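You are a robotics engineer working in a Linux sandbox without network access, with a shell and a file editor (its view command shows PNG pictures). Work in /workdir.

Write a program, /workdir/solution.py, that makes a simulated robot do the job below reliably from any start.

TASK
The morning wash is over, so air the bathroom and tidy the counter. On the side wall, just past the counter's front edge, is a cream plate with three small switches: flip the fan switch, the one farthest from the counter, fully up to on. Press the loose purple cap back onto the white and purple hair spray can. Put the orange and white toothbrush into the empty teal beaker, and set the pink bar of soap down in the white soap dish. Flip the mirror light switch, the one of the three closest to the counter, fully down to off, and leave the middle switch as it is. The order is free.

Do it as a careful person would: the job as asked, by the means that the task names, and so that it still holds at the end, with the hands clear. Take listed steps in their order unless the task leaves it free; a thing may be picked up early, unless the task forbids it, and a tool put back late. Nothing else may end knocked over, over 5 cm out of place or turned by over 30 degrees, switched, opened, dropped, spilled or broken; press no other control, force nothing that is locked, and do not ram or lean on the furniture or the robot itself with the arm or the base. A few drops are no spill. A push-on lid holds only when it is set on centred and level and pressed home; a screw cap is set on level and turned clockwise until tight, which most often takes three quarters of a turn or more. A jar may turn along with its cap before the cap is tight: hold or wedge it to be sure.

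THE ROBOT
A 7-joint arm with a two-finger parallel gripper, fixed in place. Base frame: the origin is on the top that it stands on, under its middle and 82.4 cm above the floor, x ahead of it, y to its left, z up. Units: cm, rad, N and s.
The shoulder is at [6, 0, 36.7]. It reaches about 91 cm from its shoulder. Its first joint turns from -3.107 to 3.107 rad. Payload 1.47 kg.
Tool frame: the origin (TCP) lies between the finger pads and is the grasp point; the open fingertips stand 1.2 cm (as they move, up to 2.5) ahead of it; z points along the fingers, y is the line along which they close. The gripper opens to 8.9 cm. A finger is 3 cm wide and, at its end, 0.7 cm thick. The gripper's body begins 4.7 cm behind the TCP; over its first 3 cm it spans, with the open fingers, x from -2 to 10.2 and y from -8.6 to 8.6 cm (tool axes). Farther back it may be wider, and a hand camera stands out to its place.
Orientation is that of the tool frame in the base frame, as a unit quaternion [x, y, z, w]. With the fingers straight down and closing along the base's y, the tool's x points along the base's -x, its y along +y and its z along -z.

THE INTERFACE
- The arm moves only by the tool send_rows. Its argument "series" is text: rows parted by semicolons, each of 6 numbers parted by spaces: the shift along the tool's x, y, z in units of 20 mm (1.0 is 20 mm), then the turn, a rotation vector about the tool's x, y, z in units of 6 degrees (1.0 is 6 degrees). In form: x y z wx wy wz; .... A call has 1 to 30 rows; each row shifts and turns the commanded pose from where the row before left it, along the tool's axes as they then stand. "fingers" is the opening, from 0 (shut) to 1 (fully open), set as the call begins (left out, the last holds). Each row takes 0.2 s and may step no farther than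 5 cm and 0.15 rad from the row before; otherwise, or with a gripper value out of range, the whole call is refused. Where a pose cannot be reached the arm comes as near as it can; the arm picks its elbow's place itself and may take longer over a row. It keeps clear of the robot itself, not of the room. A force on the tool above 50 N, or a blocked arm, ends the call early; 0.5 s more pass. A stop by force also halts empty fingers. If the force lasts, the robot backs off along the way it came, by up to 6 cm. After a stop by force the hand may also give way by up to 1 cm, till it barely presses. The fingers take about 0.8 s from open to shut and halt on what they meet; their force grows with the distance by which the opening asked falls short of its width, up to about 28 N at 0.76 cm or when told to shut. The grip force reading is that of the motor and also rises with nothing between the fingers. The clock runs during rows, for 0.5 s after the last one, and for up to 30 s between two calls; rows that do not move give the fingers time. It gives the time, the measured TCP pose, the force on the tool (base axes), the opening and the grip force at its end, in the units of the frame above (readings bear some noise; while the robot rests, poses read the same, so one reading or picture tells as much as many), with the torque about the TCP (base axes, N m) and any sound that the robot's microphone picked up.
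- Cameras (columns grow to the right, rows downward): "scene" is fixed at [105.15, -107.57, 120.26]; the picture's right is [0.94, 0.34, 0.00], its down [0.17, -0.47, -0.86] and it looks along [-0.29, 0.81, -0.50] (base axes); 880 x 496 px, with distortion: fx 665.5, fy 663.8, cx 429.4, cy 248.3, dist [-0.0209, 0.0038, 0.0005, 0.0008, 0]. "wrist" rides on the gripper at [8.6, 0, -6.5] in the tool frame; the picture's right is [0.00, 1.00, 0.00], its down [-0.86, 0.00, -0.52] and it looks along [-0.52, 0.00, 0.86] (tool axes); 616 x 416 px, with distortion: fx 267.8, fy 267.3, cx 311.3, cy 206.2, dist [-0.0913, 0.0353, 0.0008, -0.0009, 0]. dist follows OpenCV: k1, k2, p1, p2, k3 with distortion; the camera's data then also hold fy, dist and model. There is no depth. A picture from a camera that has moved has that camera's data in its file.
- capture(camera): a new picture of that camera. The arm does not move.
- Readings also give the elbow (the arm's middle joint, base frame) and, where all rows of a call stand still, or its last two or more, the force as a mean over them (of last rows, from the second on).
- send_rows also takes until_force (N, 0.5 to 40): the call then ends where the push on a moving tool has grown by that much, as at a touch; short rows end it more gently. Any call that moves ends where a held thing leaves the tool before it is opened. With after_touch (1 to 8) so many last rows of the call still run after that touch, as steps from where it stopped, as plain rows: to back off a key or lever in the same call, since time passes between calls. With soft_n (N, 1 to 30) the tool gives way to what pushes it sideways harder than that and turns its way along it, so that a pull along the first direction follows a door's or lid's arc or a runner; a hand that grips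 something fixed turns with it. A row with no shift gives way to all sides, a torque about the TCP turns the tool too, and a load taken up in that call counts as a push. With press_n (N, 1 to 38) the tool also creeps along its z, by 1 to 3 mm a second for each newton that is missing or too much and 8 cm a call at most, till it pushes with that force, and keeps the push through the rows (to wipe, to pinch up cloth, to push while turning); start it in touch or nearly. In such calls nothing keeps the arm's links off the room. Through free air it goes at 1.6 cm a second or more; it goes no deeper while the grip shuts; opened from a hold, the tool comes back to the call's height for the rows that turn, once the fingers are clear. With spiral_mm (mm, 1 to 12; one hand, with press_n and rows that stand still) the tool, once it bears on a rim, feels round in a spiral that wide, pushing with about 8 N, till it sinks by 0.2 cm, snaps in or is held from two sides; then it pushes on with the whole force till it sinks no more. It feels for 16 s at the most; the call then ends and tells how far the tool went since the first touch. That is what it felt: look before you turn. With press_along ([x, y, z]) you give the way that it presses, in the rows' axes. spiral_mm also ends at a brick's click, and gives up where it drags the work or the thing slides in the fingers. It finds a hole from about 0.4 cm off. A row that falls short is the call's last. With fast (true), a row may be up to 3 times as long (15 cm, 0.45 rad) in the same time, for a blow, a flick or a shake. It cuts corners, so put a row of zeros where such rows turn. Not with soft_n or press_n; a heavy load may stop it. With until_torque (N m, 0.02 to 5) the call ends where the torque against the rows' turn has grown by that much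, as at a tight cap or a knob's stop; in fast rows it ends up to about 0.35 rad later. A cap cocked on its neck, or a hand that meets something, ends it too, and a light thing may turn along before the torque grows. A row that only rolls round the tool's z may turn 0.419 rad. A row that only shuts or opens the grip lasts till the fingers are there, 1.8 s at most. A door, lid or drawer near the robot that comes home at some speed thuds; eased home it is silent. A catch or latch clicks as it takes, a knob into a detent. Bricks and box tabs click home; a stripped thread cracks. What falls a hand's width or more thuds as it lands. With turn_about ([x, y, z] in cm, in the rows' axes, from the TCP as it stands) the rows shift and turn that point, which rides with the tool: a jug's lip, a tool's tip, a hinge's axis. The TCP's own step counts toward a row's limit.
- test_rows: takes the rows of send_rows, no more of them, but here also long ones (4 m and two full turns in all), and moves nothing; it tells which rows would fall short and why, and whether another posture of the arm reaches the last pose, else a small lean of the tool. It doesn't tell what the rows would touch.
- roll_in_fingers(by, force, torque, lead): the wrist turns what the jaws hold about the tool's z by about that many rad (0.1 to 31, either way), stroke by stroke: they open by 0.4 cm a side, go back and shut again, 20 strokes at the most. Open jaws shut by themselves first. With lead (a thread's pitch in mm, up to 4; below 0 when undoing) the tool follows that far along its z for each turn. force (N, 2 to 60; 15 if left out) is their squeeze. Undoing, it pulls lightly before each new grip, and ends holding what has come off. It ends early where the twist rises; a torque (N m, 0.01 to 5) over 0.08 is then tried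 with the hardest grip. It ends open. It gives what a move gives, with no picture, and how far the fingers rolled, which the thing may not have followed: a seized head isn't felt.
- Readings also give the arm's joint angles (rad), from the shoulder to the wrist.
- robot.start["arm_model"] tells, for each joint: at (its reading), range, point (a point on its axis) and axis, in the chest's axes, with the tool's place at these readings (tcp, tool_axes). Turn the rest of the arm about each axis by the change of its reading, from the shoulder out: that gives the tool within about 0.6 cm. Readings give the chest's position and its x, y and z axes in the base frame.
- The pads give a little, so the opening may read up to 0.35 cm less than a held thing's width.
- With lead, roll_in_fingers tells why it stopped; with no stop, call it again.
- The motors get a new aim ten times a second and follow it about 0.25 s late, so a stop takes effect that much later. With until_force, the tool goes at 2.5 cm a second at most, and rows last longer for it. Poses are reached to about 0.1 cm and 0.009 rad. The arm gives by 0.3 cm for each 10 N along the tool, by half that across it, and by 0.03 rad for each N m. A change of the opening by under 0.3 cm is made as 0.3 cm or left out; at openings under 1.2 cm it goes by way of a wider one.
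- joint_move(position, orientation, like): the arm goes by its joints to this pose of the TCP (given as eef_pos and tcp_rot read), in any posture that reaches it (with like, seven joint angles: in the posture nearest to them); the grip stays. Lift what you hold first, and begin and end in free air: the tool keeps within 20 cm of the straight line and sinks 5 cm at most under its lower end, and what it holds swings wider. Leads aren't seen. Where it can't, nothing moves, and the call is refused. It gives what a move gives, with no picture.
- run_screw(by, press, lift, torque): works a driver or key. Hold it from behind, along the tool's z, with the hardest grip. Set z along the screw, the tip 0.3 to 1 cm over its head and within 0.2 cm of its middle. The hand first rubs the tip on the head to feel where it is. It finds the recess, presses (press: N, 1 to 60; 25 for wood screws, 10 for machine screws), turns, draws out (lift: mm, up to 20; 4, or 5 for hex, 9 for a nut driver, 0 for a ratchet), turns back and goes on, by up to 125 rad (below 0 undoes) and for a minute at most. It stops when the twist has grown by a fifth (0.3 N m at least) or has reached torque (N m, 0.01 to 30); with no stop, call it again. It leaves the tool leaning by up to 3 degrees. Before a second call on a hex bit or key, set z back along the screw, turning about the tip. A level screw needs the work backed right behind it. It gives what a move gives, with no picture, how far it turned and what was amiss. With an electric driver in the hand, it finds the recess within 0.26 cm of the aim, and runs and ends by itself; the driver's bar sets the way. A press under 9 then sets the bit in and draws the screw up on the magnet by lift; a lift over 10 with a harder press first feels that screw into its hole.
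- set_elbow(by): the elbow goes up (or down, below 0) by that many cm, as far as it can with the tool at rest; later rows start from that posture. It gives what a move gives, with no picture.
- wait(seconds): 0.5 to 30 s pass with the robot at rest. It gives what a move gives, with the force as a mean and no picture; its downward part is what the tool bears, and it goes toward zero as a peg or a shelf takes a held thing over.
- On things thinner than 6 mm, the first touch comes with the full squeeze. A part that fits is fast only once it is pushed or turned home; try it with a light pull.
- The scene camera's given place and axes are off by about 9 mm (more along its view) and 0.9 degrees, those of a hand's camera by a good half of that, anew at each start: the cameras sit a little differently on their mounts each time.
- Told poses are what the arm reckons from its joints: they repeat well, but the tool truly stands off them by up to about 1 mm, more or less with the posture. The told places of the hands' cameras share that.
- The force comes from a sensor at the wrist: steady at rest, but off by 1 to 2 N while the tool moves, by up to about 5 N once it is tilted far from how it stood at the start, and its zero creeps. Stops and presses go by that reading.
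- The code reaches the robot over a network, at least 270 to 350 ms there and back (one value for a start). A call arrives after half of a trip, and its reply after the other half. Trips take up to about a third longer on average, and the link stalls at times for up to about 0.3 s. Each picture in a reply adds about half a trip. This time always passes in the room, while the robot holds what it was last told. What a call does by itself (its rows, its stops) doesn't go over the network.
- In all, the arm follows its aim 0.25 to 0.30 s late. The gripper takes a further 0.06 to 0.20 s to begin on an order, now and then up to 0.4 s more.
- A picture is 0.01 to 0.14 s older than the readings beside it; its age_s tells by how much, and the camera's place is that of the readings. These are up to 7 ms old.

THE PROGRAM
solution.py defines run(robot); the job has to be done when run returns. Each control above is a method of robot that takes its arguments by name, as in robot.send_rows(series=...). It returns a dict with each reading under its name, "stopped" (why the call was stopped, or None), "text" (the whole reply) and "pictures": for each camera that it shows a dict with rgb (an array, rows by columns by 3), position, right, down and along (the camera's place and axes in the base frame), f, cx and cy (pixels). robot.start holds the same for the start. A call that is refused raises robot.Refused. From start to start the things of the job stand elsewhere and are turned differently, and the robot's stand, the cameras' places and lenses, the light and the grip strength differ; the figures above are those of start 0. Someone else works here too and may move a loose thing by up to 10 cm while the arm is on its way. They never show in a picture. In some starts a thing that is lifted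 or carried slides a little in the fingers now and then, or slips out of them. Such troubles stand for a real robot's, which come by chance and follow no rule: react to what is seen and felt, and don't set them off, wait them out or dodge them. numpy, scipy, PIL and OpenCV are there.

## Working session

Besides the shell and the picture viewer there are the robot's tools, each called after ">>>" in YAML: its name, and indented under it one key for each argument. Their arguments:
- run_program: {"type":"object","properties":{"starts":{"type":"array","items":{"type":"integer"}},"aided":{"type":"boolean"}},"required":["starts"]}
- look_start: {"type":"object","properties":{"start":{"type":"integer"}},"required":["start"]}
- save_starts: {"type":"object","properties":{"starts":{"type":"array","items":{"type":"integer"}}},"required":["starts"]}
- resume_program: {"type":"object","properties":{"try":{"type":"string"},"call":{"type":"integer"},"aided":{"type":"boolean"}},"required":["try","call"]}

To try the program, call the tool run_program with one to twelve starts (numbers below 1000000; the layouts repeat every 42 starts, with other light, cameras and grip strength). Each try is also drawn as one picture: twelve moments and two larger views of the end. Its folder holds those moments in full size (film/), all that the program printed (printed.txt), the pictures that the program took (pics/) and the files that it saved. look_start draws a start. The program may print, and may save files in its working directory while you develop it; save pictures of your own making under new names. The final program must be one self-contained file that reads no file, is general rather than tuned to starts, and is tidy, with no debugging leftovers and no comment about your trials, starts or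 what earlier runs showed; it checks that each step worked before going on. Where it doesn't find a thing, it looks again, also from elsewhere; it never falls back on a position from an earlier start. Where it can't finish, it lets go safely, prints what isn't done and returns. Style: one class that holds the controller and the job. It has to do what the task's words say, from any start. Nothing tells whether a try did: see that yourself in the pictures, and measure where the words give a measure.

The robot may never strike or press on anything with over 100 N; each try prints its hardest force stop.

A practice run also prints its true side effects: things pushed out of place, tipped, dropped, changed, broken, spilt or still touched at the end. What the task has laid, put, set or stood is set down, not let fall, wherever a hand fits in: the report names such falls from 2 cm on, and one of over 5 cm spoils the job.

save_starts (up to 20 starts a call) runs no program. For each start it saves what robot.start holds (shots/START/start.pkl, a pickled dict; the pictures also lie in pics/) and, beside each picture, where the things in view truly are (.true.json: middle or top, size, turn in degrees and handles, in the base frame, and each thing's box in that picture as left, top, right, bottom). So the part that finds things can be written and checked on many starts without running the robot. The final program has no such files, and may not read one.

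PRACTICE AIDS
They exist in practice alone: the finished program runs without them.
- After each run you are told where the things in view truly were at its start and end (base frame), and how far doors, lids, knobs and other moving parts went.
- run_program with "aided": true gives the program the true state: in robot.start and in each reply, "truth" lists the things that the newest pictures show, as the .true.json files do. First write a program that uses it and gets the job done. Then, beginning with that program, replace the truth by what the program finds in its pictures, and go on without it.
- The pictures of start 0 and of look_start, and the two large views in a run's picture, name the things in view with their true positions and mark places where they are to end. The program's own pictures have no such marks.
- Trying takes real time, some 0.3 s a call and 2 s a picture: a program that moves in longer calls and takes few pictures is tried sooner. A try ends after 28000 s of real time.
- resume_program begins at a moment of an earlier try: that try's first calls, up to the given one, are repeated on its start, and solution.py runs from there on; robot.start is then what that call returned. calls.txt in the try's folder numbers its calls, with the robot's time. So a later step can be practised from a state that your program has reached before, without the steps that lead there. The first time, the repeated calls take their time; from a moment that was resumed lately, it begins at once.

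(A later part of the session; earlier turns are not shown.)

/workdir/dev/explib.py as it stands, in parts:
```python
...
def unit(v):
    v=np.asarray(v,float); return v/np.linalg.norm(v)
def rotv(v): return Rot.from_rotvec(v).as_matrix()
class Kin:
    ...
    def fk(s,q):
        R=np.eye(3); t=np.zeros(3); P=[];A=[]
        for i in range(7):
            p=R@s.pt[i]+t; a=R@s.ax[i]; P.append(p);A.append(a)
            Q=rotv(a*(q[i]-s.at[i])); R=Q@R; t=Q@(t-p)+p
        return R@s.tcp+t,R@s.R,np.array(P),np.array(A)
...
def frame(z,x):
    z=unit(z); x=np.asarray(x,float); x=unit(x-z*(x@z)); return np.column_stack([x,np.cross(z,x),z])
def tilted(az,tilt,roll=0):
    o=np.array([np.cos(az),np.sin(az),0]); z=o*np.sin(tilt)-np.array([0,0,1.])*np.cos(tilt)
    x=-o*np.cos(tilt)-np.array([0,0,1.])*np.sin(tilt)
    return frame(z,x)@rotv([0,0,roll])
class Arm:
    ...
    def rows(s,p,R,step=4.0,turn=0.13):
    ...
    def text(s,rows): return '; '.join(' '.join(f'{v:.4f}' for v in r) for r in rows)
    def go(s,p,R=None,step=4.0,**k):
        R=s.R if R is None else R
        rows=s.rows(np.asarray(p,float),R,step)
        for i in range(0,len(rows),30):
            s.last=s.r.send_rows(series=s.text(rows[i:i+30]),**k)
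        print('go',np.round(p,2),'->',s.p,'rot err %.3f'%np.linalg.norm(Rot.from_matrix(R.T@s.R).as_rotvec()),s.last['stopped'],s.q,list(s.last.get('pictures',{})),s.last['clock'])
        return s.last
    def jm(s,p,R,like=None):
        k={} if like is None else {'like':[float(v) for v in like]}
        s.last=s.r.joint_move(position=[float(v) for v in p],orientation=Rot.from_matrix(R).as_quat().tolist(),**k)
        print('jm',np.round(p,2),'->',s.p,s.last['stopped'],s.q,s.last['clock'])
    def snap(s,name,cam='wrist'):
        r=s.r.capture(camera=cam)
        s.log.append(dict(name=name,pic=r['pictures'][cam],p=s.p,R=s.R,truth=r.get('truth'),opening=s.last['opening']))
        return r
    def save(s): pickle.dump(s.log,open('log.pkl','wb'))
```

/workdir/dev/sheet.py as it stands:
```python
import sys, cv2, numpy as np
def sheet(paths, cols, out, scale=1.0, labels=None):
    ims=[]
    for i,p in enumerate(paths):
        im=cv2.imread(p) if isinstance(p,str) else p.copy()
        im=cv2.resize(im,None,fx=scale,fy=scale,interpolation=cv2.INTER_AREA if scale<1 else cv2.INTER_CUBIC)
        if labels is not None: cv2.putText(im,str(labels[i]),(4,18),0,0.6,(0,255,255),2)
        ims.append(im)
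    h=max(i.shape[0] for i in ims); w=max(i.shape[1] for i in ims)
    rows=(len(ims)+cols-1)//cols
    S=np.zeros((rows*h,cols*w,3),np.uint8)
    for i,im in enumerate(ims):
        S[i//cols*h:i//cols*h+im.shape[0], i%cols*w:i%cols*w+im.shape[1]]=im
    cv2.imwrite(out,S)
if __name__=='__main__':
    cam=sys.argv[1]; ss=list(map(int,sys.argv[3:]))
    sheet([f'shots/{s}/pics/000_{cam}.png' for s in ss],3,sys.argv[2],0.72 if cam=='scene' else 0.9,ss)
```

View /workdir/view/a.png

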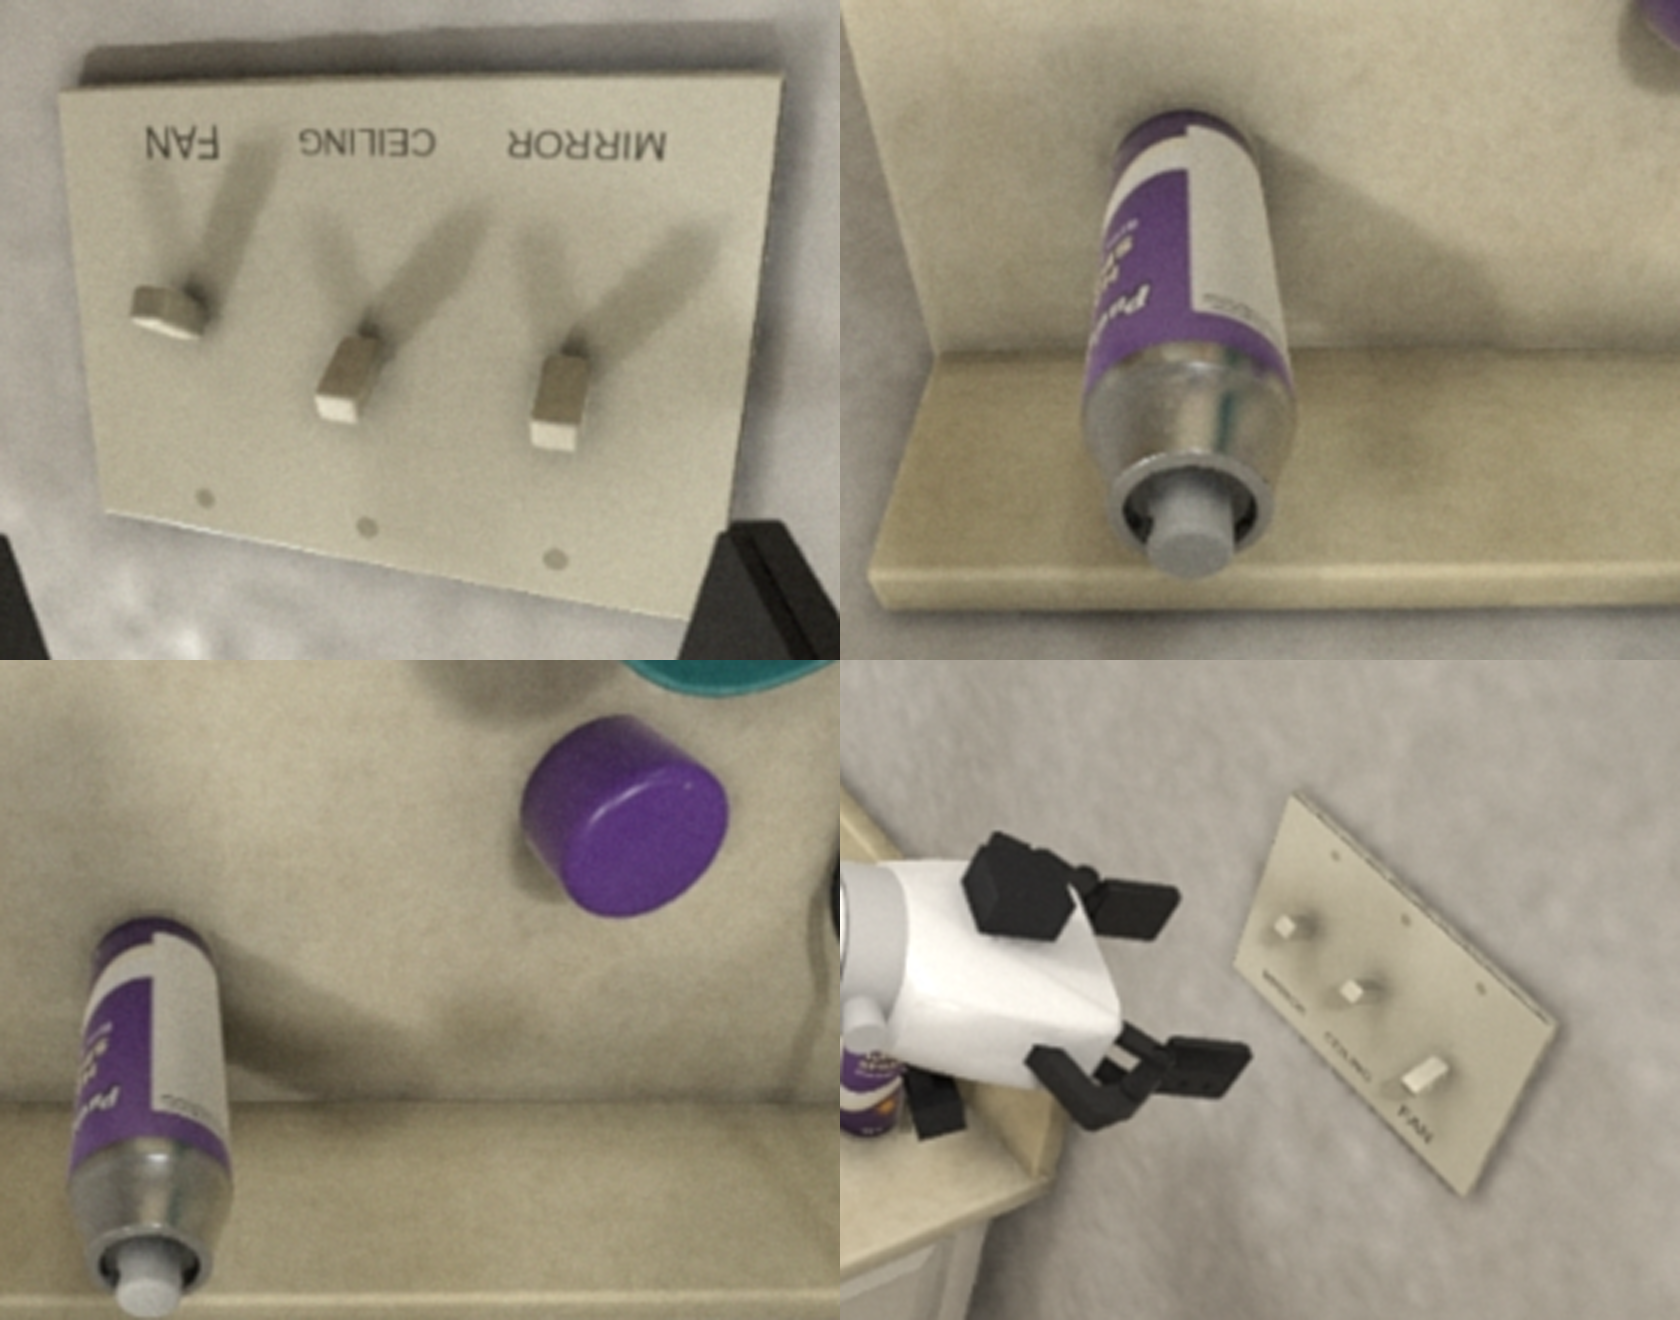

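>>> run_program:
  starts: [1]
  aided: true

```text
start 1: the program ran to its end; ended at 93 s after 60 calls; force stops 0; side effects: none; picture: runs/006_start1/film.png
truly, at the start (base frame, cm): fan switch middle [93.4, -36.6, 32.0], turned to -26.0 degrees (shut -26.0, open 26.0); hair spray can middle [86.5, -6.4, 7.7], turned -20.0 degrees; toothbrush middle [64.5, -4.3, 0.8], turned -88.0 degrees; tooth beaker middle [70.9, 4.4, 5.0], turned 1.0 degrees; bar of soap middle [45.7, -1.9, 1.5], turned 77.0 degrees; soap dish middle [30.0, -2.7, 1.2], turned 23.0 degrees; mirror light switch middle [93.4, -27.4, 33.2], turned to 26.0 degrees (shut -26.0, open 26.0)
truly, at the end (base frame, cm): fan switch middle [93.4, -36.6, 32.0], turned to -26.0 degrees (shut -26.0, open 26.0); hair spray can middle [86.5, -6.4, 7.7], turned -20.0 degrees; toothbrush middle [64.5, -4.3, 0.8], turned -88.0 degrees; tooth beaker middle [70.9, 4.4, 5.0], turned 1.0 degrees; bar of soap middle [45.7, -1.9, 1.5], turned 77.0 degrees; soap dish middle [30.0, -2.7, 1.2], turned 23.0 degrees; mirror light switch middle [93.4, -27.4, 33.2], turned to 26.0 degrees (shut -26.0, open 26.0)
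truly, parts that move: fan switch turns from -26 (shut) to 26 (open) degrees: -26 at the start, -26 to -26 on the way, -26 at the end; mirror light switch turns from -26 (shut) to 26 (open) degrees: 26 at the start, 26 to 26 on the way, 26 at the end
t 90.54117350686371 [ 38.88 -84.36  36.69] [ 1.772 -1.651 -1.004  0.363 -2.44   0.433 -2.819]
go [ 27.74 -55.92  41.7 ] -> [ 27.53 -55.89  41.62] rot err 0.004 None [ 0.482 -1.532 -1.319  2.325 -2.459  0.981 -1.981] [] 33.8
go [ 27.74 -55.92  41.7 ] -> [ 27.83 -56.03  41.67] rot err 0.004 None [ 0.527 -1.66  -1.29   2.332 -2.489  1.07  -0.504] [] 37.3
every row is in reach
go [ 36.8  -79.22  36.7 ] -> [ 36.82 -79.19  36.86] rot err 0.005 None [ 1.267 -1.658 -1.365  1.169 -2.536  0.648 -0.728] [] 43.6
  dist 84.94974632098675 [ 36.85 -79.15  36.82] [ 1.265 -1.658 -1.367  1.171 -2.538  0.648 -0.728]
every row is in reach
go [ 38.25 -82.95  36.7 ] -> [ 38.24 -82.98  36.71] rot err 0.003 None [ 1.51  -1.641 -1.326  0.756 -2.419  0.508 -0.916] [] 47.7
  dist 89.01370343941431 [ 38.24 -82.97  36.67] [ 1.508 -1.641 -1.328  0.757 -2.423  0.508 -0.913]
every row is in reach
go [ 38.61 -83.88  36.7 ] -> [ 38.51 -83.89  36.7 ] rot err 0.003 None [ 1.613 -1.634 -1.293  0.585 -2.36   0.457 -1.023] [] 51.1
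  dist 89.96696838284593 [ 38.53 -83.88  36.69] [ 1.613 -1.634 -1.293  0.585 -2.361  0.457 -1.019]
every row is in reach
go [ 38.79 -84.35  36.7 ] -> [ 38.85 -84.38  36.75] rot err 0.007 None [ 1.768 -1.642 -1.056  0.361 -2.426  0.428 -1.211] [] 55.2
  dist 90.54326534867185 [ 38.86 -84.37  36.78] [ 1.768 -1.642 -1.056  0.361 -2.426  0.428 -1.211]
would fall short: row 1 (row 1: the arm is stretched; short by 0.4 cm and 0.0 rad; no clear posture reaches the last pose from here)
go [ 38.97 -84.82  36.7 ] -> [ 38.82 -84.4   36.78] rot err 0.007 None [ 1.772 -1.649 -1.007  0.365 -2.461  0.436 -1.225] [] 58.5
  dist 90.56189375228413 [ 38.86 -84.39  36.77] [ 1.772 -1.649 -1.007  0.365 -2.463  0.436 -1.223]
would fall short: row 1 (row 1: the arm is stretched; short by 1.4 cm and 0.0 rad; no clear posture reaches the last pose from here)
go [ 39.34 -85.75  36.7 ] -> [ 38.86 -84.39  36.77] rot err 0.007 None [ 1.772 -1.649 -1.007  0.365 -2.463  0.436 -1.223] [] 61.7
  dist 90.56189375228413 [ 38.86 -84.39  36.77] [ 1.772 -1.649 -1.007  0.365 -2.463  0.436 -1.223]
go [ 27.74 -55.92  41.7 ] -> [ 27.83 -55.95  41.69] rot err 0.008 None [ 0.429 -1.213 -1.379  2.283 -2.423  0.796 -0.155] [] 67.6
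[ 27.82 -55.94  41.69]
[ 36.68 -52.53  41.61]
[ 27.76 -55.94  41.59]
[ 36.75 -52.51  41.59]
[ 27.94 -55.88  41.61]
[ 36.7  -52.57  41.64]
[ 27.84 -55.9   41.61]
[ 27.84 -55.9   41.6 ]
0.8 7.08 0.0 83.5
0.6 5.28 0.0 85.5
0.4 3.6 0.1 87.3
0.2 1.8 0.0 89.3
0.1 0.79 0.0 91.0
0 0.0 22.7 92.8
```

```bash
cd /workdir
python3 - <<'E'
import sys; sys.path.insert(0,'dev')
from explib import *
np.set_printoptions(precision=3,suppress=True)
for s in (0,1,15):
    d=pickle.load(open(f'shots/{s}/start.pkl','rb'))
    k=Kin(d); p,R,P,A=k.fk(np.zeros(7)); print(p,'\n',R,'\n',np.c_[P,A])
k=Kin(pickle.load(open(f'shots/1/start.pkl','rb')))
for q in ([1.772,-1.649,-1.007,0.365,-2.463,0.436,-1.223],[0.691,-1.155,-1.204,3.072,-1.176,1.18,-2.522]): print(k.fk(q)[0])
E
```

```text
[ -4.104   0.004 124.941] 
 [[-1.  0.  0.]
 [-0. -1.  0.]
 [ 0.  0.  1.]] 
 [[  5.99    0.     36.71    0.      0.      1.   ]
 [  5.99    0.     36.71   -0.      1.      0.   ]
 [  5.991  -0.003  66.01    0.      0.      1.   ]
 [ 11.248  -0.004  66.015   0.      1.     -0.   ]
 [  3.498  -0.    100.26    0.      0.      1.   ]
 [  3.498  -0.    100.26   -0.      1.     -0.   ]
 [ -4.106   0.001 109.961   0.      0.      1.   ]]
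[ -4.114   0.007 124.94 ] 
 [[-1. -0.  0.]
 [ 0. -1. -0.]
 [ 0. -0.  1.]] 
 [[  6.      0.01   36.7     0.      0.      1.   ]
 [  6.      0.01   36.7     0.      1.      0.   ]
 [  5.997   0.011  66.007  -0.     -0.      1.   ]
 [ 11.245   0.009  66.004   0.      1.      0.   ]
 [  3.491   0.013 100.253  -0.     -0.      1.   ]
 [  3.491   0.013 100.253   0.      1.      0.   ]
 [ -4.115   0.013 109.96    0.     -0.      1.   ]]
[ -4.101  -0.028 124.924] 
 [[-1.  0.  0.]
 [-0. -1. -0.]
 [ 0. -0.  1.]] 
 [[  5.99   -0.02   36.69    0.      0.      1.   ]
 [  5.99   -0.02   36.69   -0.      1.      0.   ]
 [  5.988  -0.018  65.99    0.      0.      1.   ]
 [ 11.238  -0.019  65.99   -0.      1.     -0.   ]
 [  3.492  -0.021 100.246   0.      0.      1.   ]
 [  3.492  -0.021 100.246  -0.      1.      0.   ]
 [ -4.105  -0.021 109.944   0.     -0.      1.   ]]
[ 38.898 -84.351  36.831]
[26.1   -2.654 15.316]
```

```bash
cd /workdir; cat >> dev/explib.py <<'E'
UP=np.array([0,0,1.]); SH=np.array([6,0,36.7])
UA=np.array([5.25,0,29.3]); FA=np.array([-7.75,0,34.25]); HA=np.array([-7.6,0,24.68])
LIM=np.array([[-3.05433, 3.05433], [-2.02458, 2.05949], [-3.05433, 3.05433], [-0.05236, 3.15905], [-3.05433, 3.05433], [-1.65806, 3.10669], [-3.05433, 3.05433]])
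def rz(a): return Rot.from_rotvec(np.multiply.outer(a,[0,0,1.])).as_matrix()
def ry(a): return Rot.from_rotvec(np.multiply.outer(a,[0,1.,0])).as_matrix()
def wrap(a): return (a+np.pi)%(2*np.pi)-np.pi
def ik_all(p,R,n=145):
    q7=np.linspace(-3.0,3.0,n)
    R6=R@rz(-q7-np.pi); d=p-R6@HA-SH
    c=((d*d).sum(1)-UA@UA-FA@FA)/(2*np.linalg.norm(UA)*np.linalg.norm(FA))
    q4=0.3998+np.arccos(np.clip(c,-1,1))
    d4=ry(-q4)@UA+FA; d6=np.einsum('nji,nj->ni',R6,d)
    s5=-d6[:,1]/d4[:,0]; ok=(abs(c)<=1)&(abs(s5)<=1)
    if not ok.any(): return np.zeros((0,7))
    q7,R6,q4,d4,d6,s5=(v[ok] for v in (q7,R6,q4,d4,d6,s5))
    out=[]
    for q5 in (np.arcsin(s5),wrap(np.pi-np.arcsin(s5))):
        q6=wrap(np.arctan2(d4[:,0]*np.cos(q5),d4[:,2])-np.arctan2(d6[:,0],d6[:,2]))
        R3=R6@ry(-q6)@rz(-q5)@ry(-q4)
        for sg in (1,-1):
            q2=sg*np.arccos(np.clip(R3[:,2,2],-1,1))
            q1=np.arctan2(sg*R3[:,1,2],sg*R3[:,0,2]); q3=np.arctan2(sg*R3[:,2,1],-sg*R3[:,2,0])
            out.append(np.c_[q1,q2,q3,q4,q5,q6,q7])
    Q=np.vstack(out)
    return Q[((Q>LIM[:,0]+.05)&(Q<LIM[:,1]-.05)).all(1)]
def natural(p,R):
    Q=ik_all(np.asarray(p,float),R)
    if not len(Q): return None
    az=np.arctan2(p[1],p[0]-6)
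    cost=wrap(Q[:,0]-az)**2+Q[:,2]**2+0.5*Q[:,4]**2+0.1*Q[:,6]**2
    return Q[np.argmin(cost)]
E
python3 - <<'E'
import sys; sys.path.insert(0,'dev')
from explib import *
np.set_printoptions(precision=3,suppress=True)
k=Kin(pickle.load(open(f'shots/1/start.pkl','rb')))
for p,R in (([50,0,20],tilted(0,0)),([50,0,20],tilted(0,0,np.pi)),([20,0,2],tilted(0,0,np.pi)),([20,0,2],tilted(0,-.3,np.pi)),([88,-27,32],tilted(-.2,1.4,np.pi)),([60,0,13],tilted(0,1.57,np.pi)),([86,-6,17],tilted(0,.6,np.pi))):
    q=natural(p,R); print(q, None if q is None else (k.fk(q)[0], np.abs(k.fk(q)[1]-R).max()), len(ik_all(np.array(p,float),R)))
E
```

```text
[-0.919  0.159  0.924  2.324 -0.191  0.73  -3.   ] (array([50.004,  0.014, 20.001]), np.float64(0.0001341747853533995)) 162
[0.    0.096 0.    2.328 0.    0.718 0.   ] (array([50.004,  0.006, 20.001]), np.float64(0.00013882847988142604)) 169
[ 0.881  0.964 -0.889  3.105 -0.91  -0.941  0.917] (array([20.005,  0.014,  1.993]), np.float64(0.0001552760309597906)) 226
[0.    0.314 0.    3.05  0.    0.077 0.   ] (array([20.005,  0.009,  1.997]), np.float64(0.00012500842823736578)) 207
[-0.437  1.188  0.07   1.01  -0.437 -0.478  0.292] (array([ 88.009, -27.002,  32.014]), np.float64(0.00022821789478724708)) 455
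[-0.769  1.551  0.705  2.168 -0.547 -1.593 -0.875] (array([60.014, -0.005, 13.007]), np.float64(0.00012809575796918432)) 176
[-0.116  1.035  0.056  1.17   0.027  0.339 -0.125] (array([86.011, -6.   , 17.007]), np.float64(0.0001947621438329069)) 65
```

```bash
cd /workdir; cat >> dev/explib.py <<'E'
def settle(a,t=0.5):
    a.last=a.r.wait(seconds=t); return a.last
def exact(a,p,R):
    a.go(p,R)
    for i in range(2):
        settle(a)
        if np.linalg.norm(a.p-p)<0.06: break
        a.last=a.r.send_rows(series=a.text(a.rows(np.asarray(p,float),R)))
def probe(a,v,f=2.0,step=0.07):
    v=np.asarray(v,float); n=int(np.ceil(np.linalg.norm(v)/step)); done=0
    while done<n:
        k=min(30,n-done); done+=k
        row=np.r_[a.R.T@v/n/2,0,0,0]
        a.last=a.r.send_rows(series=a.text([row]*k),until_force=f)
        if a.last['stopped']: break
    st=a.last['stopped']; p=a.p; F=a.last['ft_force']
    settle(a)
    print('probe',st,p,F,'settled',a.p,a.last['ft_force'],a.last.get('sound'))
    return a.p
def tr(a):
    r=a.r.capture(camera='scene')
    return {t['name']:t for t in r['truth']}
E
cat > dev/e3.py <<'E'
def run(robot):
    a=Arm(robot); np.set_printoptions(precision=3,suppress=True)
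    R=tilted(0,0,np.pi); p=np.array([55,-8,25.]); a.jm(p,R,natural(p,R))
    for f in (0,0.55):
        a.last=robot.send_rows(series='0 0 0 0 0 0',fingers=f); print('opening',a.last['opening'])
        for R in (tilted(0,0,np.pi),tilted(0,0.5,np.pi),tilted(0,0,np.pi)@rotv([0.3,0,0])):
            exact(a,np.array([55,-8,4.5]),R); print(a.last['ft_force'],a.R[2])
            probe(a,[0,0,-3]); print(a.R[2]); a.go(a.p+[0,0,3])
    a.last=robot.send_rows(series='0 0 0 0 0 0',fingers=0)
    a.go([55,-8,30],tilted(0,0.3,np.pi))
    R=tilted(0,np.pi/2-0.3,np.pi); p=np.array([75,-23,35.]); a.jm(p,R,natural(p,R))
    a.snap('a')
    R=tilted(-0.33,np.pi/2-0.3,np.pi)
    exact(a,np.array([88,-24,37.]),R); a.snap('b')
    print(a.R)
    probe(a,[4,0,0]); print(a.q)
    a.go(a.p-[5,0,0])
    exact(a,np.array([87,-26.5,34.]),R)
    probe(a,[4,0,0]); print(a.q)
    a.snap('c');a.snap('c','scene')
    a.go(a.p-[5,0,0])
    a.save()
E
cat dev/explib.py dev/e3.py > solution.py
```

```text
(no output)
```

>>> run_program:
  starts: [1]
  aided: true

```text
start 1: the program ran to its end; ended at 143 s after 66 calls; force stops 0; side effects: none; picture: runs/007_start1/film.png
truly, at the start (base frame, cm): fan switch middle [93.4, -36.6, 32.0], turned to -26.0 degrees (shut -26.0, open 26.0); hair spray can middle [86.5, -6.4, 7.7], turned -20.0 degrees; toothbrush middle [64.5, -4.3, 0.8], turned -88.0 degrees; tooth beaker middle [70.9, 4.4, 5.0], turned 1.0 degrees; bar of soap middle [45.7, -1.9, 1.5], turned 77.0 degrees; soap dish middle [30.0, -2.7, 1.2], turned 23.0 degrees; mirror light switch middle [93.4, -27.4, 33.2], turned to 26.0 degrees (shut -26.0, open 26.0)
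truly, at the end (base frame, cm): fan switch middle [93.4, -36.6, 32.0], turned to -26.0 degrees (shut -26.0, open 26.0); hair spray can middle [86.5, -6.4, 7.7], turned -20.0 degrees; toothbrush middle [64.5, -4.3, 0.8], turned -88.0 degrees; bar of soap middle [45.7, -1.9, 1.5], turned 77.0 degrees; soap dish middle [30.0, -2.7, 1.2], turned 23.0 degrees; mirror light switch middle [93.4, -27.4, 33.2], turned to 26.0 degrees (shut -26.0, open 26.0); ceiling light switch middle [93.4, -32.0, 33.2], turned to 26.0 degrees (shut -26.0, open 26.0)
truly, parts that move: fan switch turns from -26 (shut) to 26 (open) degrees: -26 at the start, -26 to -26 on the way, -26 at the end; mirror light switch turns from -26 (shut) to 26 (open) degrees: 26 at the start, 26 to 26 on the way, 26 at the end; top right drawer slides from 0 (shut) to 420 (open) mm: 0 at the start, 0 to 0 on the way, 0 at the end; hair dryer switch slides from 0 (shut) to 30 (open) mm: -0 at the start, -0 to -0 on the way, -0 at the end; middle right drawer slides from 0 (shut) to 420 (open) mm: 0 at the start, 0 to 0 on the way, 0 at the end; right cupboard door turns from 0 (shut) to 105 (open) degrees: 0 at the start, 0 to 0 on the way, 0 at the end; ceiling light switch turns from -26 (shut) to 26 (open) degrees: 26 at the start, 26 to 26 on the way, 26 at the end
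 [55.06 -8.01  4.56] rot err 0.006 None [-0.264  0.667  0.     2.424 -0.293 -0.447  0.03 ] [] 68.3
[-0.4, -0.6, -0.3] [ 0.475  0.001 -0.88 ]
probe stopped in row 28: the force on the tool changed by as much as was asked; the commanded pose now lies on the row's line, as far along as the tool got [55.05 -8.05  2.77] [-0.9, -0.3, 0.2] settled [55.05 -8.05  2.77] [-0.7, -0.2, 0.3] None
[ 0.475  0.001 -0.88 ]
go [55.05 -8.05  5.77] -> [54.99 -8.04  5.74] rot err 0.002 None [-0.274  0.625  0.009  2.442 -0.302 -0.422  0.035] [] 78.5
go [55.  -8.   4.5] -> [55.08 -7.89  4.51] rot err 0.002 None [-0.901  0.813  0.642  2.026 -0.328  0.562 -0.11 ] [] 80.4
[-0.4, -0.3, 0.2] [ 0.002 -0.295 -0.956]
probe stopped in row 22: the force on the tool changed by as much as was asked; the commanded pose now lies on the row's line, as far along as the tool got [54.95 -7.93  3.12] [0.0, 0.2, 0.0] settled [54.95 -7.93  3.12] [-0.2, 0.4, 0.2] None
[-0.006 -0.297 -0.955]
go [54.95 -7.93  6.12] -> [54.87 -7.95  6.09] rot err 0.002 None [-0.918  0.771  0.663  2.04  -0.302  0.593 -0.117] [] 92.9
go [55 -8 30] -> [54.91 -7.92 30.03] rot err 0.008 None [-1.196 -0.127  1.005  2.295  0.279  0.628 -0.377] [] 96.6
jm [ 75. -23.  35.] -> [ 75.   -22.98  34.95] None [-0.531  0.681 -0.04   1.716 -0.906 -0.714  0.614] 99.3
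go [ 88. -24.  37.] -> [ 87.98 -24.    37.03] rot err 0.005 None [-0.164  0.958 -0.281  1.201 -0.253 -0.284  0.461] [] 102.2
[[ 0.281 -0.32   0.905]
 [-0.093 -0.947 -0.306]
 [ 0.955  0.002 -0.296]]
probe stopped in row 27: the force on the tool changed by as much as was asked; the commanded pose now lies on the row's line, as far along as the tool got [ 91.63 -24.09  37.12] [-1.6, -1.1, -0.3] settled [ 91.63 -24.1   37.15] [-1.5, -1.3, -0.3] None
[-0.229  1.136 -0.182  0.852 -0.262 -0.115  0.421]
go [ 86.63 -24.1   37.15] -> [ 86.67 -24.07  37.1 ] rot err 0.000 None [-0.148  0.909 -0.302  1.293 -0.25  -0.33   0.457] [] 120.8
go [ 87.  -26.5  34. ] -> [ 87.01 -26.4   34.01] rot err 0.004 None [-0.208  1.002 -0.271  1.211 -0.258 -0.347  0.454] [] 122.7
probe stopped in row 18: the force on the tool changed by as much as was asked; the commanded pose now lies on the row's line, as far along as the tool got [ 90.06 -26.59  34.1 ] [-2.1, -1.0, 0.3] settled [ 90.06 -26.59  34.1 ] [-2.2, -1.3, 0.4] None
[-0.26   1.14  -0.19   0.939 -0.276 -0.213  0.431]
go [ 85.06 -26.59  34.1 ] -> [ 85.11 -26.55  34.03] rot err 0.002 None [-0.194  0.937 -0.288  1.339 -0.253 -0.41   0.443] [] 143.3
```

```bash
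cd /workdir; cat $(ls -d runs/*|tail -1)/printed.txt | cut -c1-200
```

```text
jm [55. -8. 25.] -> [54.99 -8.01 25.02] None [-0.068  0.176 -0.098  2.058  0.019  0.909 -0.173] 3.4
opening 0.0
go [55.  -8.   4.5] -> [55.03 -7.92  4.42] rot err 0.006 None [-0.148  0.621 -0.01   2.11   0.026  0.412 -0.18 ] [] 7.3
[-0.3, 0.2, 0.0] [-0.    -0.004 -1.   ]
probe stopped in row 30: the force on the tool changed by as much as was asked; the commanded pose now lies on the row's line, as far along as the tool got [55.06 -8.    2.45] [0.0, 0.3, 0.3] settled 
[-0.    -0.004 -1.   ]
go [55.07 -8.    5.45] -> [55.05 -7.98  5.4 ] rot err 0.000 None [-0.15   0.597 -0.012  2.115  0.024  0.429 -0.182] [] 20.9
go [55.  -8.   4.5] -> [55.   -8.11  4.62] rot err 0.009 None [-0.419  0.674  0.218  2.438  0.014 -0.443 -0.302] [] 22.6
[-0.5, -0.6, -0.1] [ 0.482 -0.003 -0.876]
probe stopped in row 26: the force on the tool changed by as much as was asked; the commanded pose now lies on the row's line, as far along as the tool got [55.12 -7.95  2.89] [-0.7, 0.0, 0.3] settled
[ 0.482 -0.003 -0.876]
go [55.12 -7.95  5.89] -> [55.09 -7.96  5.82] rot err 0.009 None [-0.412  0.63   0.22   2.454  0.023 -0.414 -0.286] [] 35.7
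go [55.  -8.   4.5] -> [55.07 -8.    4.57] rot err 0.004 None [-0.707  0.726  0.456  2.035 -0.03   0.538 -0.319] [] 37.6
[0.0, 0.0, -0.3] [-0.001 -0.297 -0.955]
probe stopped in row 30: the force on the tool changed by as much as was asked; the commanded pose now lies on the row's line, as far along as the tool got [55.02 -7.94  2.47] [-0.1, 0.3, 0.2] settled
[-0.001 -0.297 -0.955]
go [55.02 -7.94  5.47] -> [55.01 -8.01  5.49] rot err 0.003 None [-0.712  0.698  0.461  2.049 -0.014  0.546 -0.318] [] 50.9
opening 4.85
go [55.  -8.   4.5] -> [55.02 -7.96  4.49] rot err 0.005 None [-0.361  0.632  0.182  2.103 -0.25   0.429  0.012] [] 54.2
[0.4, 0.3, 0.2] [-0.002 -0.004 -1.   ]
probe stopped in row 4: the force on the tool changed by as much as was asked; the commanded pose now lies on the row's line, as far along as the tool got [54.99 -7.94  2.33] [-0.5, 0.3, 0.8] settled 
[-0.002 -0.006 -1.   ]
go [55.   -7.95  5.33] -> [54.98 -7.92  5.34] rot err 0.007 None [-0.36   0.607  0.183  2.115 -0.244  0.435  0.012] [] 66.7
go [55.  -8.   4.5] -> [55.06 -8.01  4.56] rot err 0.006 None [-0.264  0.667  0.     2.424 -0.293 -0.447  0.03 ] [] 68.3
[-0.4, -0.6, -0.3] [ 0.475  0.001 -0.88 ]
probe stopped in row 28: the force on the tool changed by as much as was asked; the commanded pose now lies on the row's line, as far along as the tool got [55.05 -8.05  2.77] [-0.9, -0.3, 0.2] settle
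[ 0.475  0.001 -0.88 ]
go [55.05 -8.05  5.77] -> [54.99 -8.04  5.74] rot err 0.002 None [-0.274  0.625  0.009  2.442 -0.302 -0.422  0.035] [] 78.5
go [55.  -8.   4.5] -> [55.08 -7.89  4.51] rot err 0.002 None [-0.901  0.813  0.642  2.026 -0.328  0.562 -0.11 ] [] 80.4
[-0.4, -0.3, 0.2] [ 0.002 -0.295 -0.956]
probe stopped in row 22: the force on the tool changed by as much as was asked; the commanded pose now lies on the row's line, as far along as the tool got [54.95 -7.93  3.12] [0.0, 0.2, 0.0] settled 
[-0.006 -0.297 -0.955]
go [54.95 -7.93  6.12] -> [54.87 -7.95  6.09] rot err 0.002 None [-0.918  0.771  0.663  2.04  -0.302  0.593 -0.117] [] 92.9
go [55 -8 30] -> [54.91 -7.92 30.03] rot err 0.008 None [-1.196 -0.127  1.005  2.295  0.279  0.628 -0.377] [] 96.6
jm [ 75. -23.  35.] -> [ 75.   -22.98  34.95] None [-0.531  0.681 -0.04   1.716 -0.906 -0.714  0.614] 99.3
go [ 88. -24.  37.] -> [ 87.98 -24.    37.03] rot err 0.005 None [-0.164  0.958 -0.281  1.201 -0.253 -0.284  0.461] [] 102.2
[[ 0.281 -0.32   0.905]
 [-0.093 -0.947 -0.306]
 [ 0.955  0.002 -0.296]]
probe stopped in row 27: the force on the tool changed by as much as was asked; the commanded pose now lies on the row's line, as far along as the tool got [ 91.63 -24.09  37.12] [-1.6, -1.1, -0.3] se
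[-0.229  1.136 -0.182  0.852 -0.262 -0.115  0.421]
go [ 86.63 -24.1   37.15] -> [ 86.67 -24.07  37.1 ] rot err 0.000 None [-0.148  0.909 -0.302  1.293 -0.25  -0.33   0.457] [] 120.8
go [ 87.  -26.5  34. ] -> [ 87.01 -26.4   34.01] rot err 0.004 None [-0.208  1.002 -0.271  1.211 -0.258 -0.347  0.454] [] 122.7
probe stopped in row 18: the force on the tool changed by as much as was asked; the commanded pose now lies on the row's line, as far along as the tool got [ 90.06 -26.59  34.1 ] [-2.1, -1.0, 0.3] set
[-0.26   1.14  -0.19   0.939 -0.276 -0.213  0.431]
go [ 85.06 -26.59  34.1 ] -> [ 85.11 -26.55  34.03] rot err 0.002 None [-0.194  0.937 -0.288  1.339 -0.253 -0.41   0.443] [] 143.3
```

```bash
cd /workdir; cat > dev/e4.py <<'E'
import builtins
def quiet(f,*x,**k):
    global print
    print=lambda *a,**k:None
    try: return f(*x,**k)
    finally: print=builtins.print
def stretch_pose(target,corner,side):
    # corner: tool-frame point; side: base direction in which the corner's lateral offset points
    lat=np.array([corner[0],corner[1],0]); u=unit(lat)
    h=np.array([0,0,24.68+corner[2]])+u*(7.6+np.linalg.norm(lat))
    d=unit(target-SH); s=unit(side-d*(side@d))
    hb=unit(h); sb=unit(u-hb*(u@hb))
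    R=np.column_stack([d,s,np.cross(d,s)])@np.column_stack([hb,sb,np.cross(hb,sb)]).T
    return target-R@corner,R
def run(robot):
    a=Arm(robot); np.set_printoptions(precision=3,suppress=True)
    R=tilted(0,np.pi/2-0.3,np.pi); p=np.array([75,-23,35.]); a.jm(p,R,natural(p,R))
    a.last=robot.send_rows(series='0 0 0 0 0 0',fingers=0)
    R=tilted(-0.33,np.pi/2-0.3,np.pi)
    tip=np.array([-1.5,0,2.47])
    exact(a,np.array([93.1,-27.4,35.])-R@tip,R)
    for i in range(16):
        quiet(a.go,np.array([93.1,-27.4,34.2-0.15*i])-R@tip,R); settle(a)
        print(a.p+a.R@tip,a.last['ft_force'],tr(a)['mirror light switch']['now'],a.last.get('sound'))
    a.go(a.p-[6,0,0])
    a.last=robot.send_rows(series='0 0 0 0 0 0',fingers=0.55)
    c=np.array([1.5,3.02,2.33])
    piv=np.array([94.6,-36.6,32.6])
    def at(z,D,y=-36.3): return np.array([6+np.sqrt(D*D-y*y-(z-36.7)**2),y,z])
    p,R=stretch_pose(at(30.5,90),c,UP); print(R,natural(p,R))
    a.jm(p,R,natural(p,R))
    p,R=stretch_pose(at(30.5,93.9),c,UP); print(natural(p,R))
    a.go(p,R,step=0.5); settle(a)
    for i in range(16):
        p,R=stretch_pose(at(30.8+0.2*i,94.03),c,UP)
        quiet(a.go,p,R); settle(a)
        t=a.p+a.R@c
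        print(t,'%.2f'%np.linalg.norm(t-SH),a.q,a.last['ft_force'],tr(a)['fan switch']['now'],a.last.get('sound'))
    a.go(a.p-[6,-2,0])
E
cat dev/explib.py dev/e4.py > solution.py
```

```text
(no output)
```

>>> run_program:
  starts: [1]
  aided: true

```text
start 1: the program ran to its end; ended at 120 s after 109 calls; force stops 0; side effects: none; picture: runs/008_start1/film.png
truly, at the start (base frame, cm): fan switch middle [93.4, -36.6, 32.0], turned to -26.0 degrees (shut -26.0, open 26.0); hair spray can middle [86.5, -6.4, 7.7], turned -20.0 degrees; toothbrush middle [64.5, -4.3, 0.8], turned -88.0 degrees; tooth beaker middle [70.9, 4.4, 5.0], turned 1.0 degrees; bar of soap middle [45.7, -1.9, 1.5], turned 77.0 degrees; soap dish middle [30.0, -2.7, 1.2], turned 23.0 degrees; mirror light switch middle [93.4, -27.4, 33.2], turned to 26.0 degrees (shut -26.0, open 26.0)
truly, at the end (base frame, cm): fan switch middle [93.4, -36.6, 32.0], turned to -25.9 degrees (shut -26.0, open 26.0); hair spray can middle [86.5, -6.4, 7.7], turned -20.0 degrees; toothbrush middle [64.5, -4.3, 0.8], turned -88.0 degrees; tooth beaker middle [70.9, 4.4, 5.0], turned 1.0 degrees; bar of soap middle [45.7, -1.9, 1.5], turned 77.0 degrees; soap dish middle [30.0, -2.7, 1.2], turned 23.0 degrees; mirror light switch middle [93.4, -27.4, 32.0], turned to -26.0 degrees (shut -26.0, open 26.0); ceiling light switch middle [93.4, -32.0, 33.2], turned to 26.0 degrees (shut -26.0, open 26.0)
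truly, parts that move: fan switch turns from -26 (shut) to 26 (open) degrees: -26 at the start, -26 to -12.3 on the way, -25.9 at the end; mirror light switch turns from -26 (shut) to 26 (open) degrees: 26 at the start, -26 to 26 on the way, -26 at the end; ceiling light switch turns from -26 (shut) to 26 (open) degrees: 26 at the start, 26 to 26 on the way, 26 at the end
 -1.1, 7.8] -26.0 None
go [ 85.29 -26.8   34.53] -> [ 85.36 -26.71  33.78] rot err 0.010 None [-0.178  0.965 -0.368  1.293 -0.391 -0.412  0.63 ] [] 61.3
[[ 0.541  0.18   0.822]
 [ 0.74  -0.566 -0.363]
 [ 0.4    0.805 -0.439]] [-0.427  1.077 -0.024  1.105 -0.186 -0.16  -0.917]
jm [ 84.85 -34.85  28.49] -> [ 84.86 -34.86  28.51] None [-0.426  1.08  -0.044  1.098 -0.265 -0.159 -0.824] 66.0
[-0.406  1.39   0.021  0.529 -0.047  0.104 -1.083]
go [ 89.09 -34.92  28.48] -> [ 89.07 -34.9   28.55] rot err 0.006 None [-0.447  1.398  0.136  0.51  -0.264  0.124 -0.981] [] 68.8
[ 92.468 -36.284  30.811] 93.96 [-0.443  1.421  0.14   0.468 -0.258  0.134 -0.991] [-0.8, -0.9, 0.3] -26.0 None
[ 92.524 -36.345  30.982] 94.02 [-0.407  1.442  0.028  0.422 -0.075  0.155 -1.061] [-0.6, -1.2, 0.2] -26.0 None
[ 92.53  -36.274  31.241] 93.98 [-0.407  1.482  0.045  0.347 -0.059  0.183 -1.098] [-0.6, -0.8, 0.3] -26.0 None
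[ 92.6   -36.194  31.361] 94.01 [-0.4    1.421  0.012  0.457 -0.01   0.134 -1.114] [-0.9, -1.0, 0.1] -25.9 None
[ 92.547 -36.33   31.576] 94.00 [-0.398  1.41   0.002  0.471 -0.009  0.131 -1.096] [-0.8, -1.1, 0.2] -25.9 None
[ 92.587 -36.35   31.606] 94.05 [-0.398  1.449  0.003  0.396 -0.009  0.166 -1.094] [-1.0, -1.1, -0.1] -25.9 None
[ 92.593 -36.34   31.974] 94.03 [-0.4    1.477  0.014  0.34  -0.01   0.188 -1.114] [-2.6, -1.9, -2.2] -23.8 None
[ 92.573 -36.341  32.164] 94.00 [-0.4    1.48   0.01   0.326 -0.01   0.199 -1.112] [-3.4, -2.4, -2.0] -22.5 None
[ 92.589 -36.373  32.512] 94.01 [-0.398  1.454 -0.003  0.372 -0.007  0.173 -1.098] [-4.9, -3.3, -1.9] -17.1 None
[ 92.646 -36.38   32.704] 94.06 [-0.396  1.428 -0.009  0.419 -0.005  0.15  -1.093] [-6.3, -3.5, -1.4] -12.3 None
[ 92.764 -36.047  32.683] 94.04 [-0.396  1.456  0.01   0.363  0.003  0.182 -1.129] [-1.0, -1.1, 0.1] -25.9 None
[ 92.652 -36.26   32.958] 94.01 [-0.396  1.463 -0.003  0.344  0.002  0.195 -1.112] [-1.2, -0.9, 0.1] -25.9 None
[ 92.648 -36.351  33.217] 94.03 [-0.398  1.429  0.005  0.403  0.003  0.159 -1.115] [-0.9, -0.9, 0.1] -25.9 None
[ 92.658 -36.351  33.407] 94.03 [-0.398  1.426  0.005  0.403  0.003  0.161 -1.115] [-0.9, -1.1, 0.1] -25.9 None
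[ 92.729 -36.218  33.606] 94.04 [-0.394  1.422 -0.005  0.405  0.     0.164 -1.108] [-1.0, -1.1, 0.2] -25.9 None
[ 92.684 -36.347  33.832] 94.04 [-0.396  1.398 -0.002  0.45   0.016  0.134 -1.121] [-1.1, -0.9, -0.1] -25.9 None
go [ 83.47 -32.99  31.68] -> [ 83.45 -33.02  31.72] rot err 0.004 None [-0.421  0.944  0.03   1.293  0.003 -0.257 -1.136] [] 120.0
```

```bash
cd /workdir; cat $(ls -d runs/*|tail -1)/printed.txt | cut -c1-200 | head -32
```

```text
jm [ 75. -23.  35.] -> [ 75.   -22.94  35.01] None [-0.546  0.677 -0.017  1.716 -0.915 -0.702  0.613] 4.3
go [ 91.29 -26.78  37.16] -> [ 91.29 -26.69  37.22] rot err 0.007 None [-0.339  1.176 -0.035  0.763 -0.471 -0.079  0.49 ] [] 8.1
[ 93.032 -27.402  34.232] [-1.0, -1.2, 0.1] 26.0 None
[ 93.138 -27.36   34.037] [-1.1, -1.3, 0.0] 25.4 None
[ 93.106 -27.447  33.92 ] [-0.7, -0.9, 1.1] 25.1 None
[ 93.104 -27.383  33.77 ] [-0.8, -1.2, 2.2] 22.2 None
[ 93.111 -27.381  33.587] [-0.6, -1.4, 0.7] 16.2 None
[ 93.082 -27.378  33.475] [-1.3, -1.4, 1.5] 13.4 None
[ 93.054 -27.383  33.26 ] [-1.3, -1.2, 0.7] 6.8 None
[ 93.12  -27.497  33.113] [-0.9, -1.3, 0.8] 1.9 None
[ 93.106 -27.326  33.05 ] [-0.8, -0.9, 1.2] 0.0 None
[ 93.124 -27.463  32.78 ] [-0.9, -1.4, 0.0] -25.9 None
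[ 93.054 -27.343  32.71 ] [-0.5, -1.2, 0.3] -25.9 None
[ 93.128 -27.423  32.587] [-0.9, -1.5, 0.1] -26.0 None
[ 93.12  -27.427  32.423] [-0.7, -0.7, 1.4] -26.0 None
[ 93.045 -27.451  32.351] [-2.5, -2.2, 2.8] -26.0 None
[ 93.041 -27.452  32.347] [-3.5, -2.5, 4.6] -26.0 None
[ 93.119 -27.419  32.38 ] [-8.1, -1.1, 7.8] -26.0 None
go [ 85.29 -26.8   34.53] -> [ 85.36 -26.71  33.78] rot err 0.010 None [-0.178  0.965 -0.368  1.293 -0.391 -0.412  0.63 ] [] 61.3
[[ 0.541  0.18   0.822]
 [ 0.74  -0.566 -0.363]
 [ 0.4    0.805 -0.439]] [-0.427  1.077 -0.024  1.105 -0.186 -0.16  -0.917]
jm [ 84.85 -34.85  28.49] -> [ 84.86 -34.86  28.51] None [-0.426  1.08  -0.044  1.098 -0.265 -0.159 -0.824] 66.0
[-0.406  1.39   0.021  0.529 -0.047  0.104 -1.083]
go [ 89.09 -34.92  28.48] -> [ 89.07 -34.9   28.55] rot err 0.006 None [-0.447  1.398  0.136  0.51  -0.264  0.124 -0.981] [] 68.8
[ 92.468 -36.284  30.811] 93.96 [-0.443  1.421  0.14   0.468 -0.258  0.134 -0.991] [-0.8, -0.9, 0.3] -26.0 None
[ 92.524 -36.345  30.982] 94.02 [-0.407  1.442  0.028  0.422 -0.075  0.155 -1.061] [-0.6, -1.2, 0.2] -26.0 None
[ 92.53  -36.274  31.241] 93.98 [-0.407  1.482  0.045  0.347 -0.059  0.183 -1.098] [-0.6, -0.8, 0.3] -26.0 None
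[ 92.6   -36.194  31.361] 94.01 [-0.4    1.421  0.012  0.457 -0.01   0.134 -1.114] [-0.9, -1.0, 0.1] -25.9 None
[ 92.547 -36.33   31.576] 94.00 [-0.398  1.41   0.002  0.471 -0.009  0.131 -1.096] [-0.8, -1.1, 0.2] -25.9 None
[ 92.587 -36.35   31.606] 94.05 [-0.398  1.449  0.003  0.396 -0.009  0.166 -1.094] [-1.0, -1.1, -0.1] -25.9 None
[ 92.593 -36.34   31.974] 94.03 [-0.4    1.477  0.014  0.34  -0.01   0.188 -1.114] [-2.6, -1.9, -2.2] -23.8 None
```

```bash
cd /workdir; cat > dev/e5.py <<'E'
import builtins
def quiet(f,*x,**k):
    global print
    print=lambda *a,**k:None
    try: return f(*x,**k)
    finally: print=builtins.print
def stretch_pose(target,c,xdir):
    lat=np.array([c[0],c[1],0]); u=unit(lat)
    h=unit(np.array([0,0,24.68+c[2]])+u*(7.6+np.linalg.norm(lat)))
    d=unit(target-SH)
    R=frame(d,xdir)@frame(h,[1,0,0]).T
    return target-R@c,R
def path_rows(a,poses):
    p0,R0=a.p,a.R; out=[]
    for p,R in poses:
        out.append(np.r_[R0.T@(p-p0)/2,Rot.from_matrix(R0.T@R).as_rotvec()/np.radians(6)]); p0,R0=p,R
    return out
def run(robot):
    a=Arm(robot); np.set_printoptions(precision=3,suppress=True)
    f={t['name']:t for t in robot.start['truth']}['fan switch']
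    Y=unit(f['axis']); X=np.cross(Y,UP); piv=np.array(f['pivot'])
    a.last=robot.send_rows(series='0 0 0 0 0 0',fingers=0.62); g=a.last['opening']
    edge=piv-X*2.05+Y*0.42
    az=unit((edge-SH)*[1,1,0])
    def at(z,D): return np.array([6,0,z])+az*np.sqrt(D*D-(z-36.7)**2)
    sg=SG
    c=np.array([-1.15,sg*(g/2+0.6),np.sqrt(5.5**2-(g/2-.87)**2)-2.96])
    p,R=stretch_pose(at(40,75),c,-Y)
    quiet(a.jm,p,R,natural(p,R)); print('u up' if (R@c)[2]>0 else 'u down',g,a.q)
    for D in (93.75,93.8,93.85,93.9,93.95,94.0,94.05,94.15):
        p,R=stretch_pose(at(30.5,91),c,-Y); quiet(a.go,p,R)
        p,R=stretch_pose(at(30.5,93.5),c,-Y); quiet(exact,a,p,R)
        poses=[stretch_pose(at(30.5,d),c,-Y) for d in np.linspace(93.5,D,5)]+[stretch_pose(at(z,D),c,-Y) for z in np.linspace(30.6,33.6,25)]
        a.last=robot.send_rows(series=a.text(path_rows(a,poses)))
        t=a.p+a.R@c; now=tr(a)['fan switch']['now']
        print(D,'%.2f z %.2f lat %.2f'%(np.linalg.norm(t-SH),t[2],(t-SH)@np.cross(UP,az)),a.q[3:5],a.last['ft_force'],a.last['stopped'],now,a.last.get('sound'))
        quiet(a.go,a.p-az*3)
        if now>0: break
E
(cat dev/explib.py; echo SG=-1; cat dev/e5.py) > solution.py
```

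```text
(no output)
```

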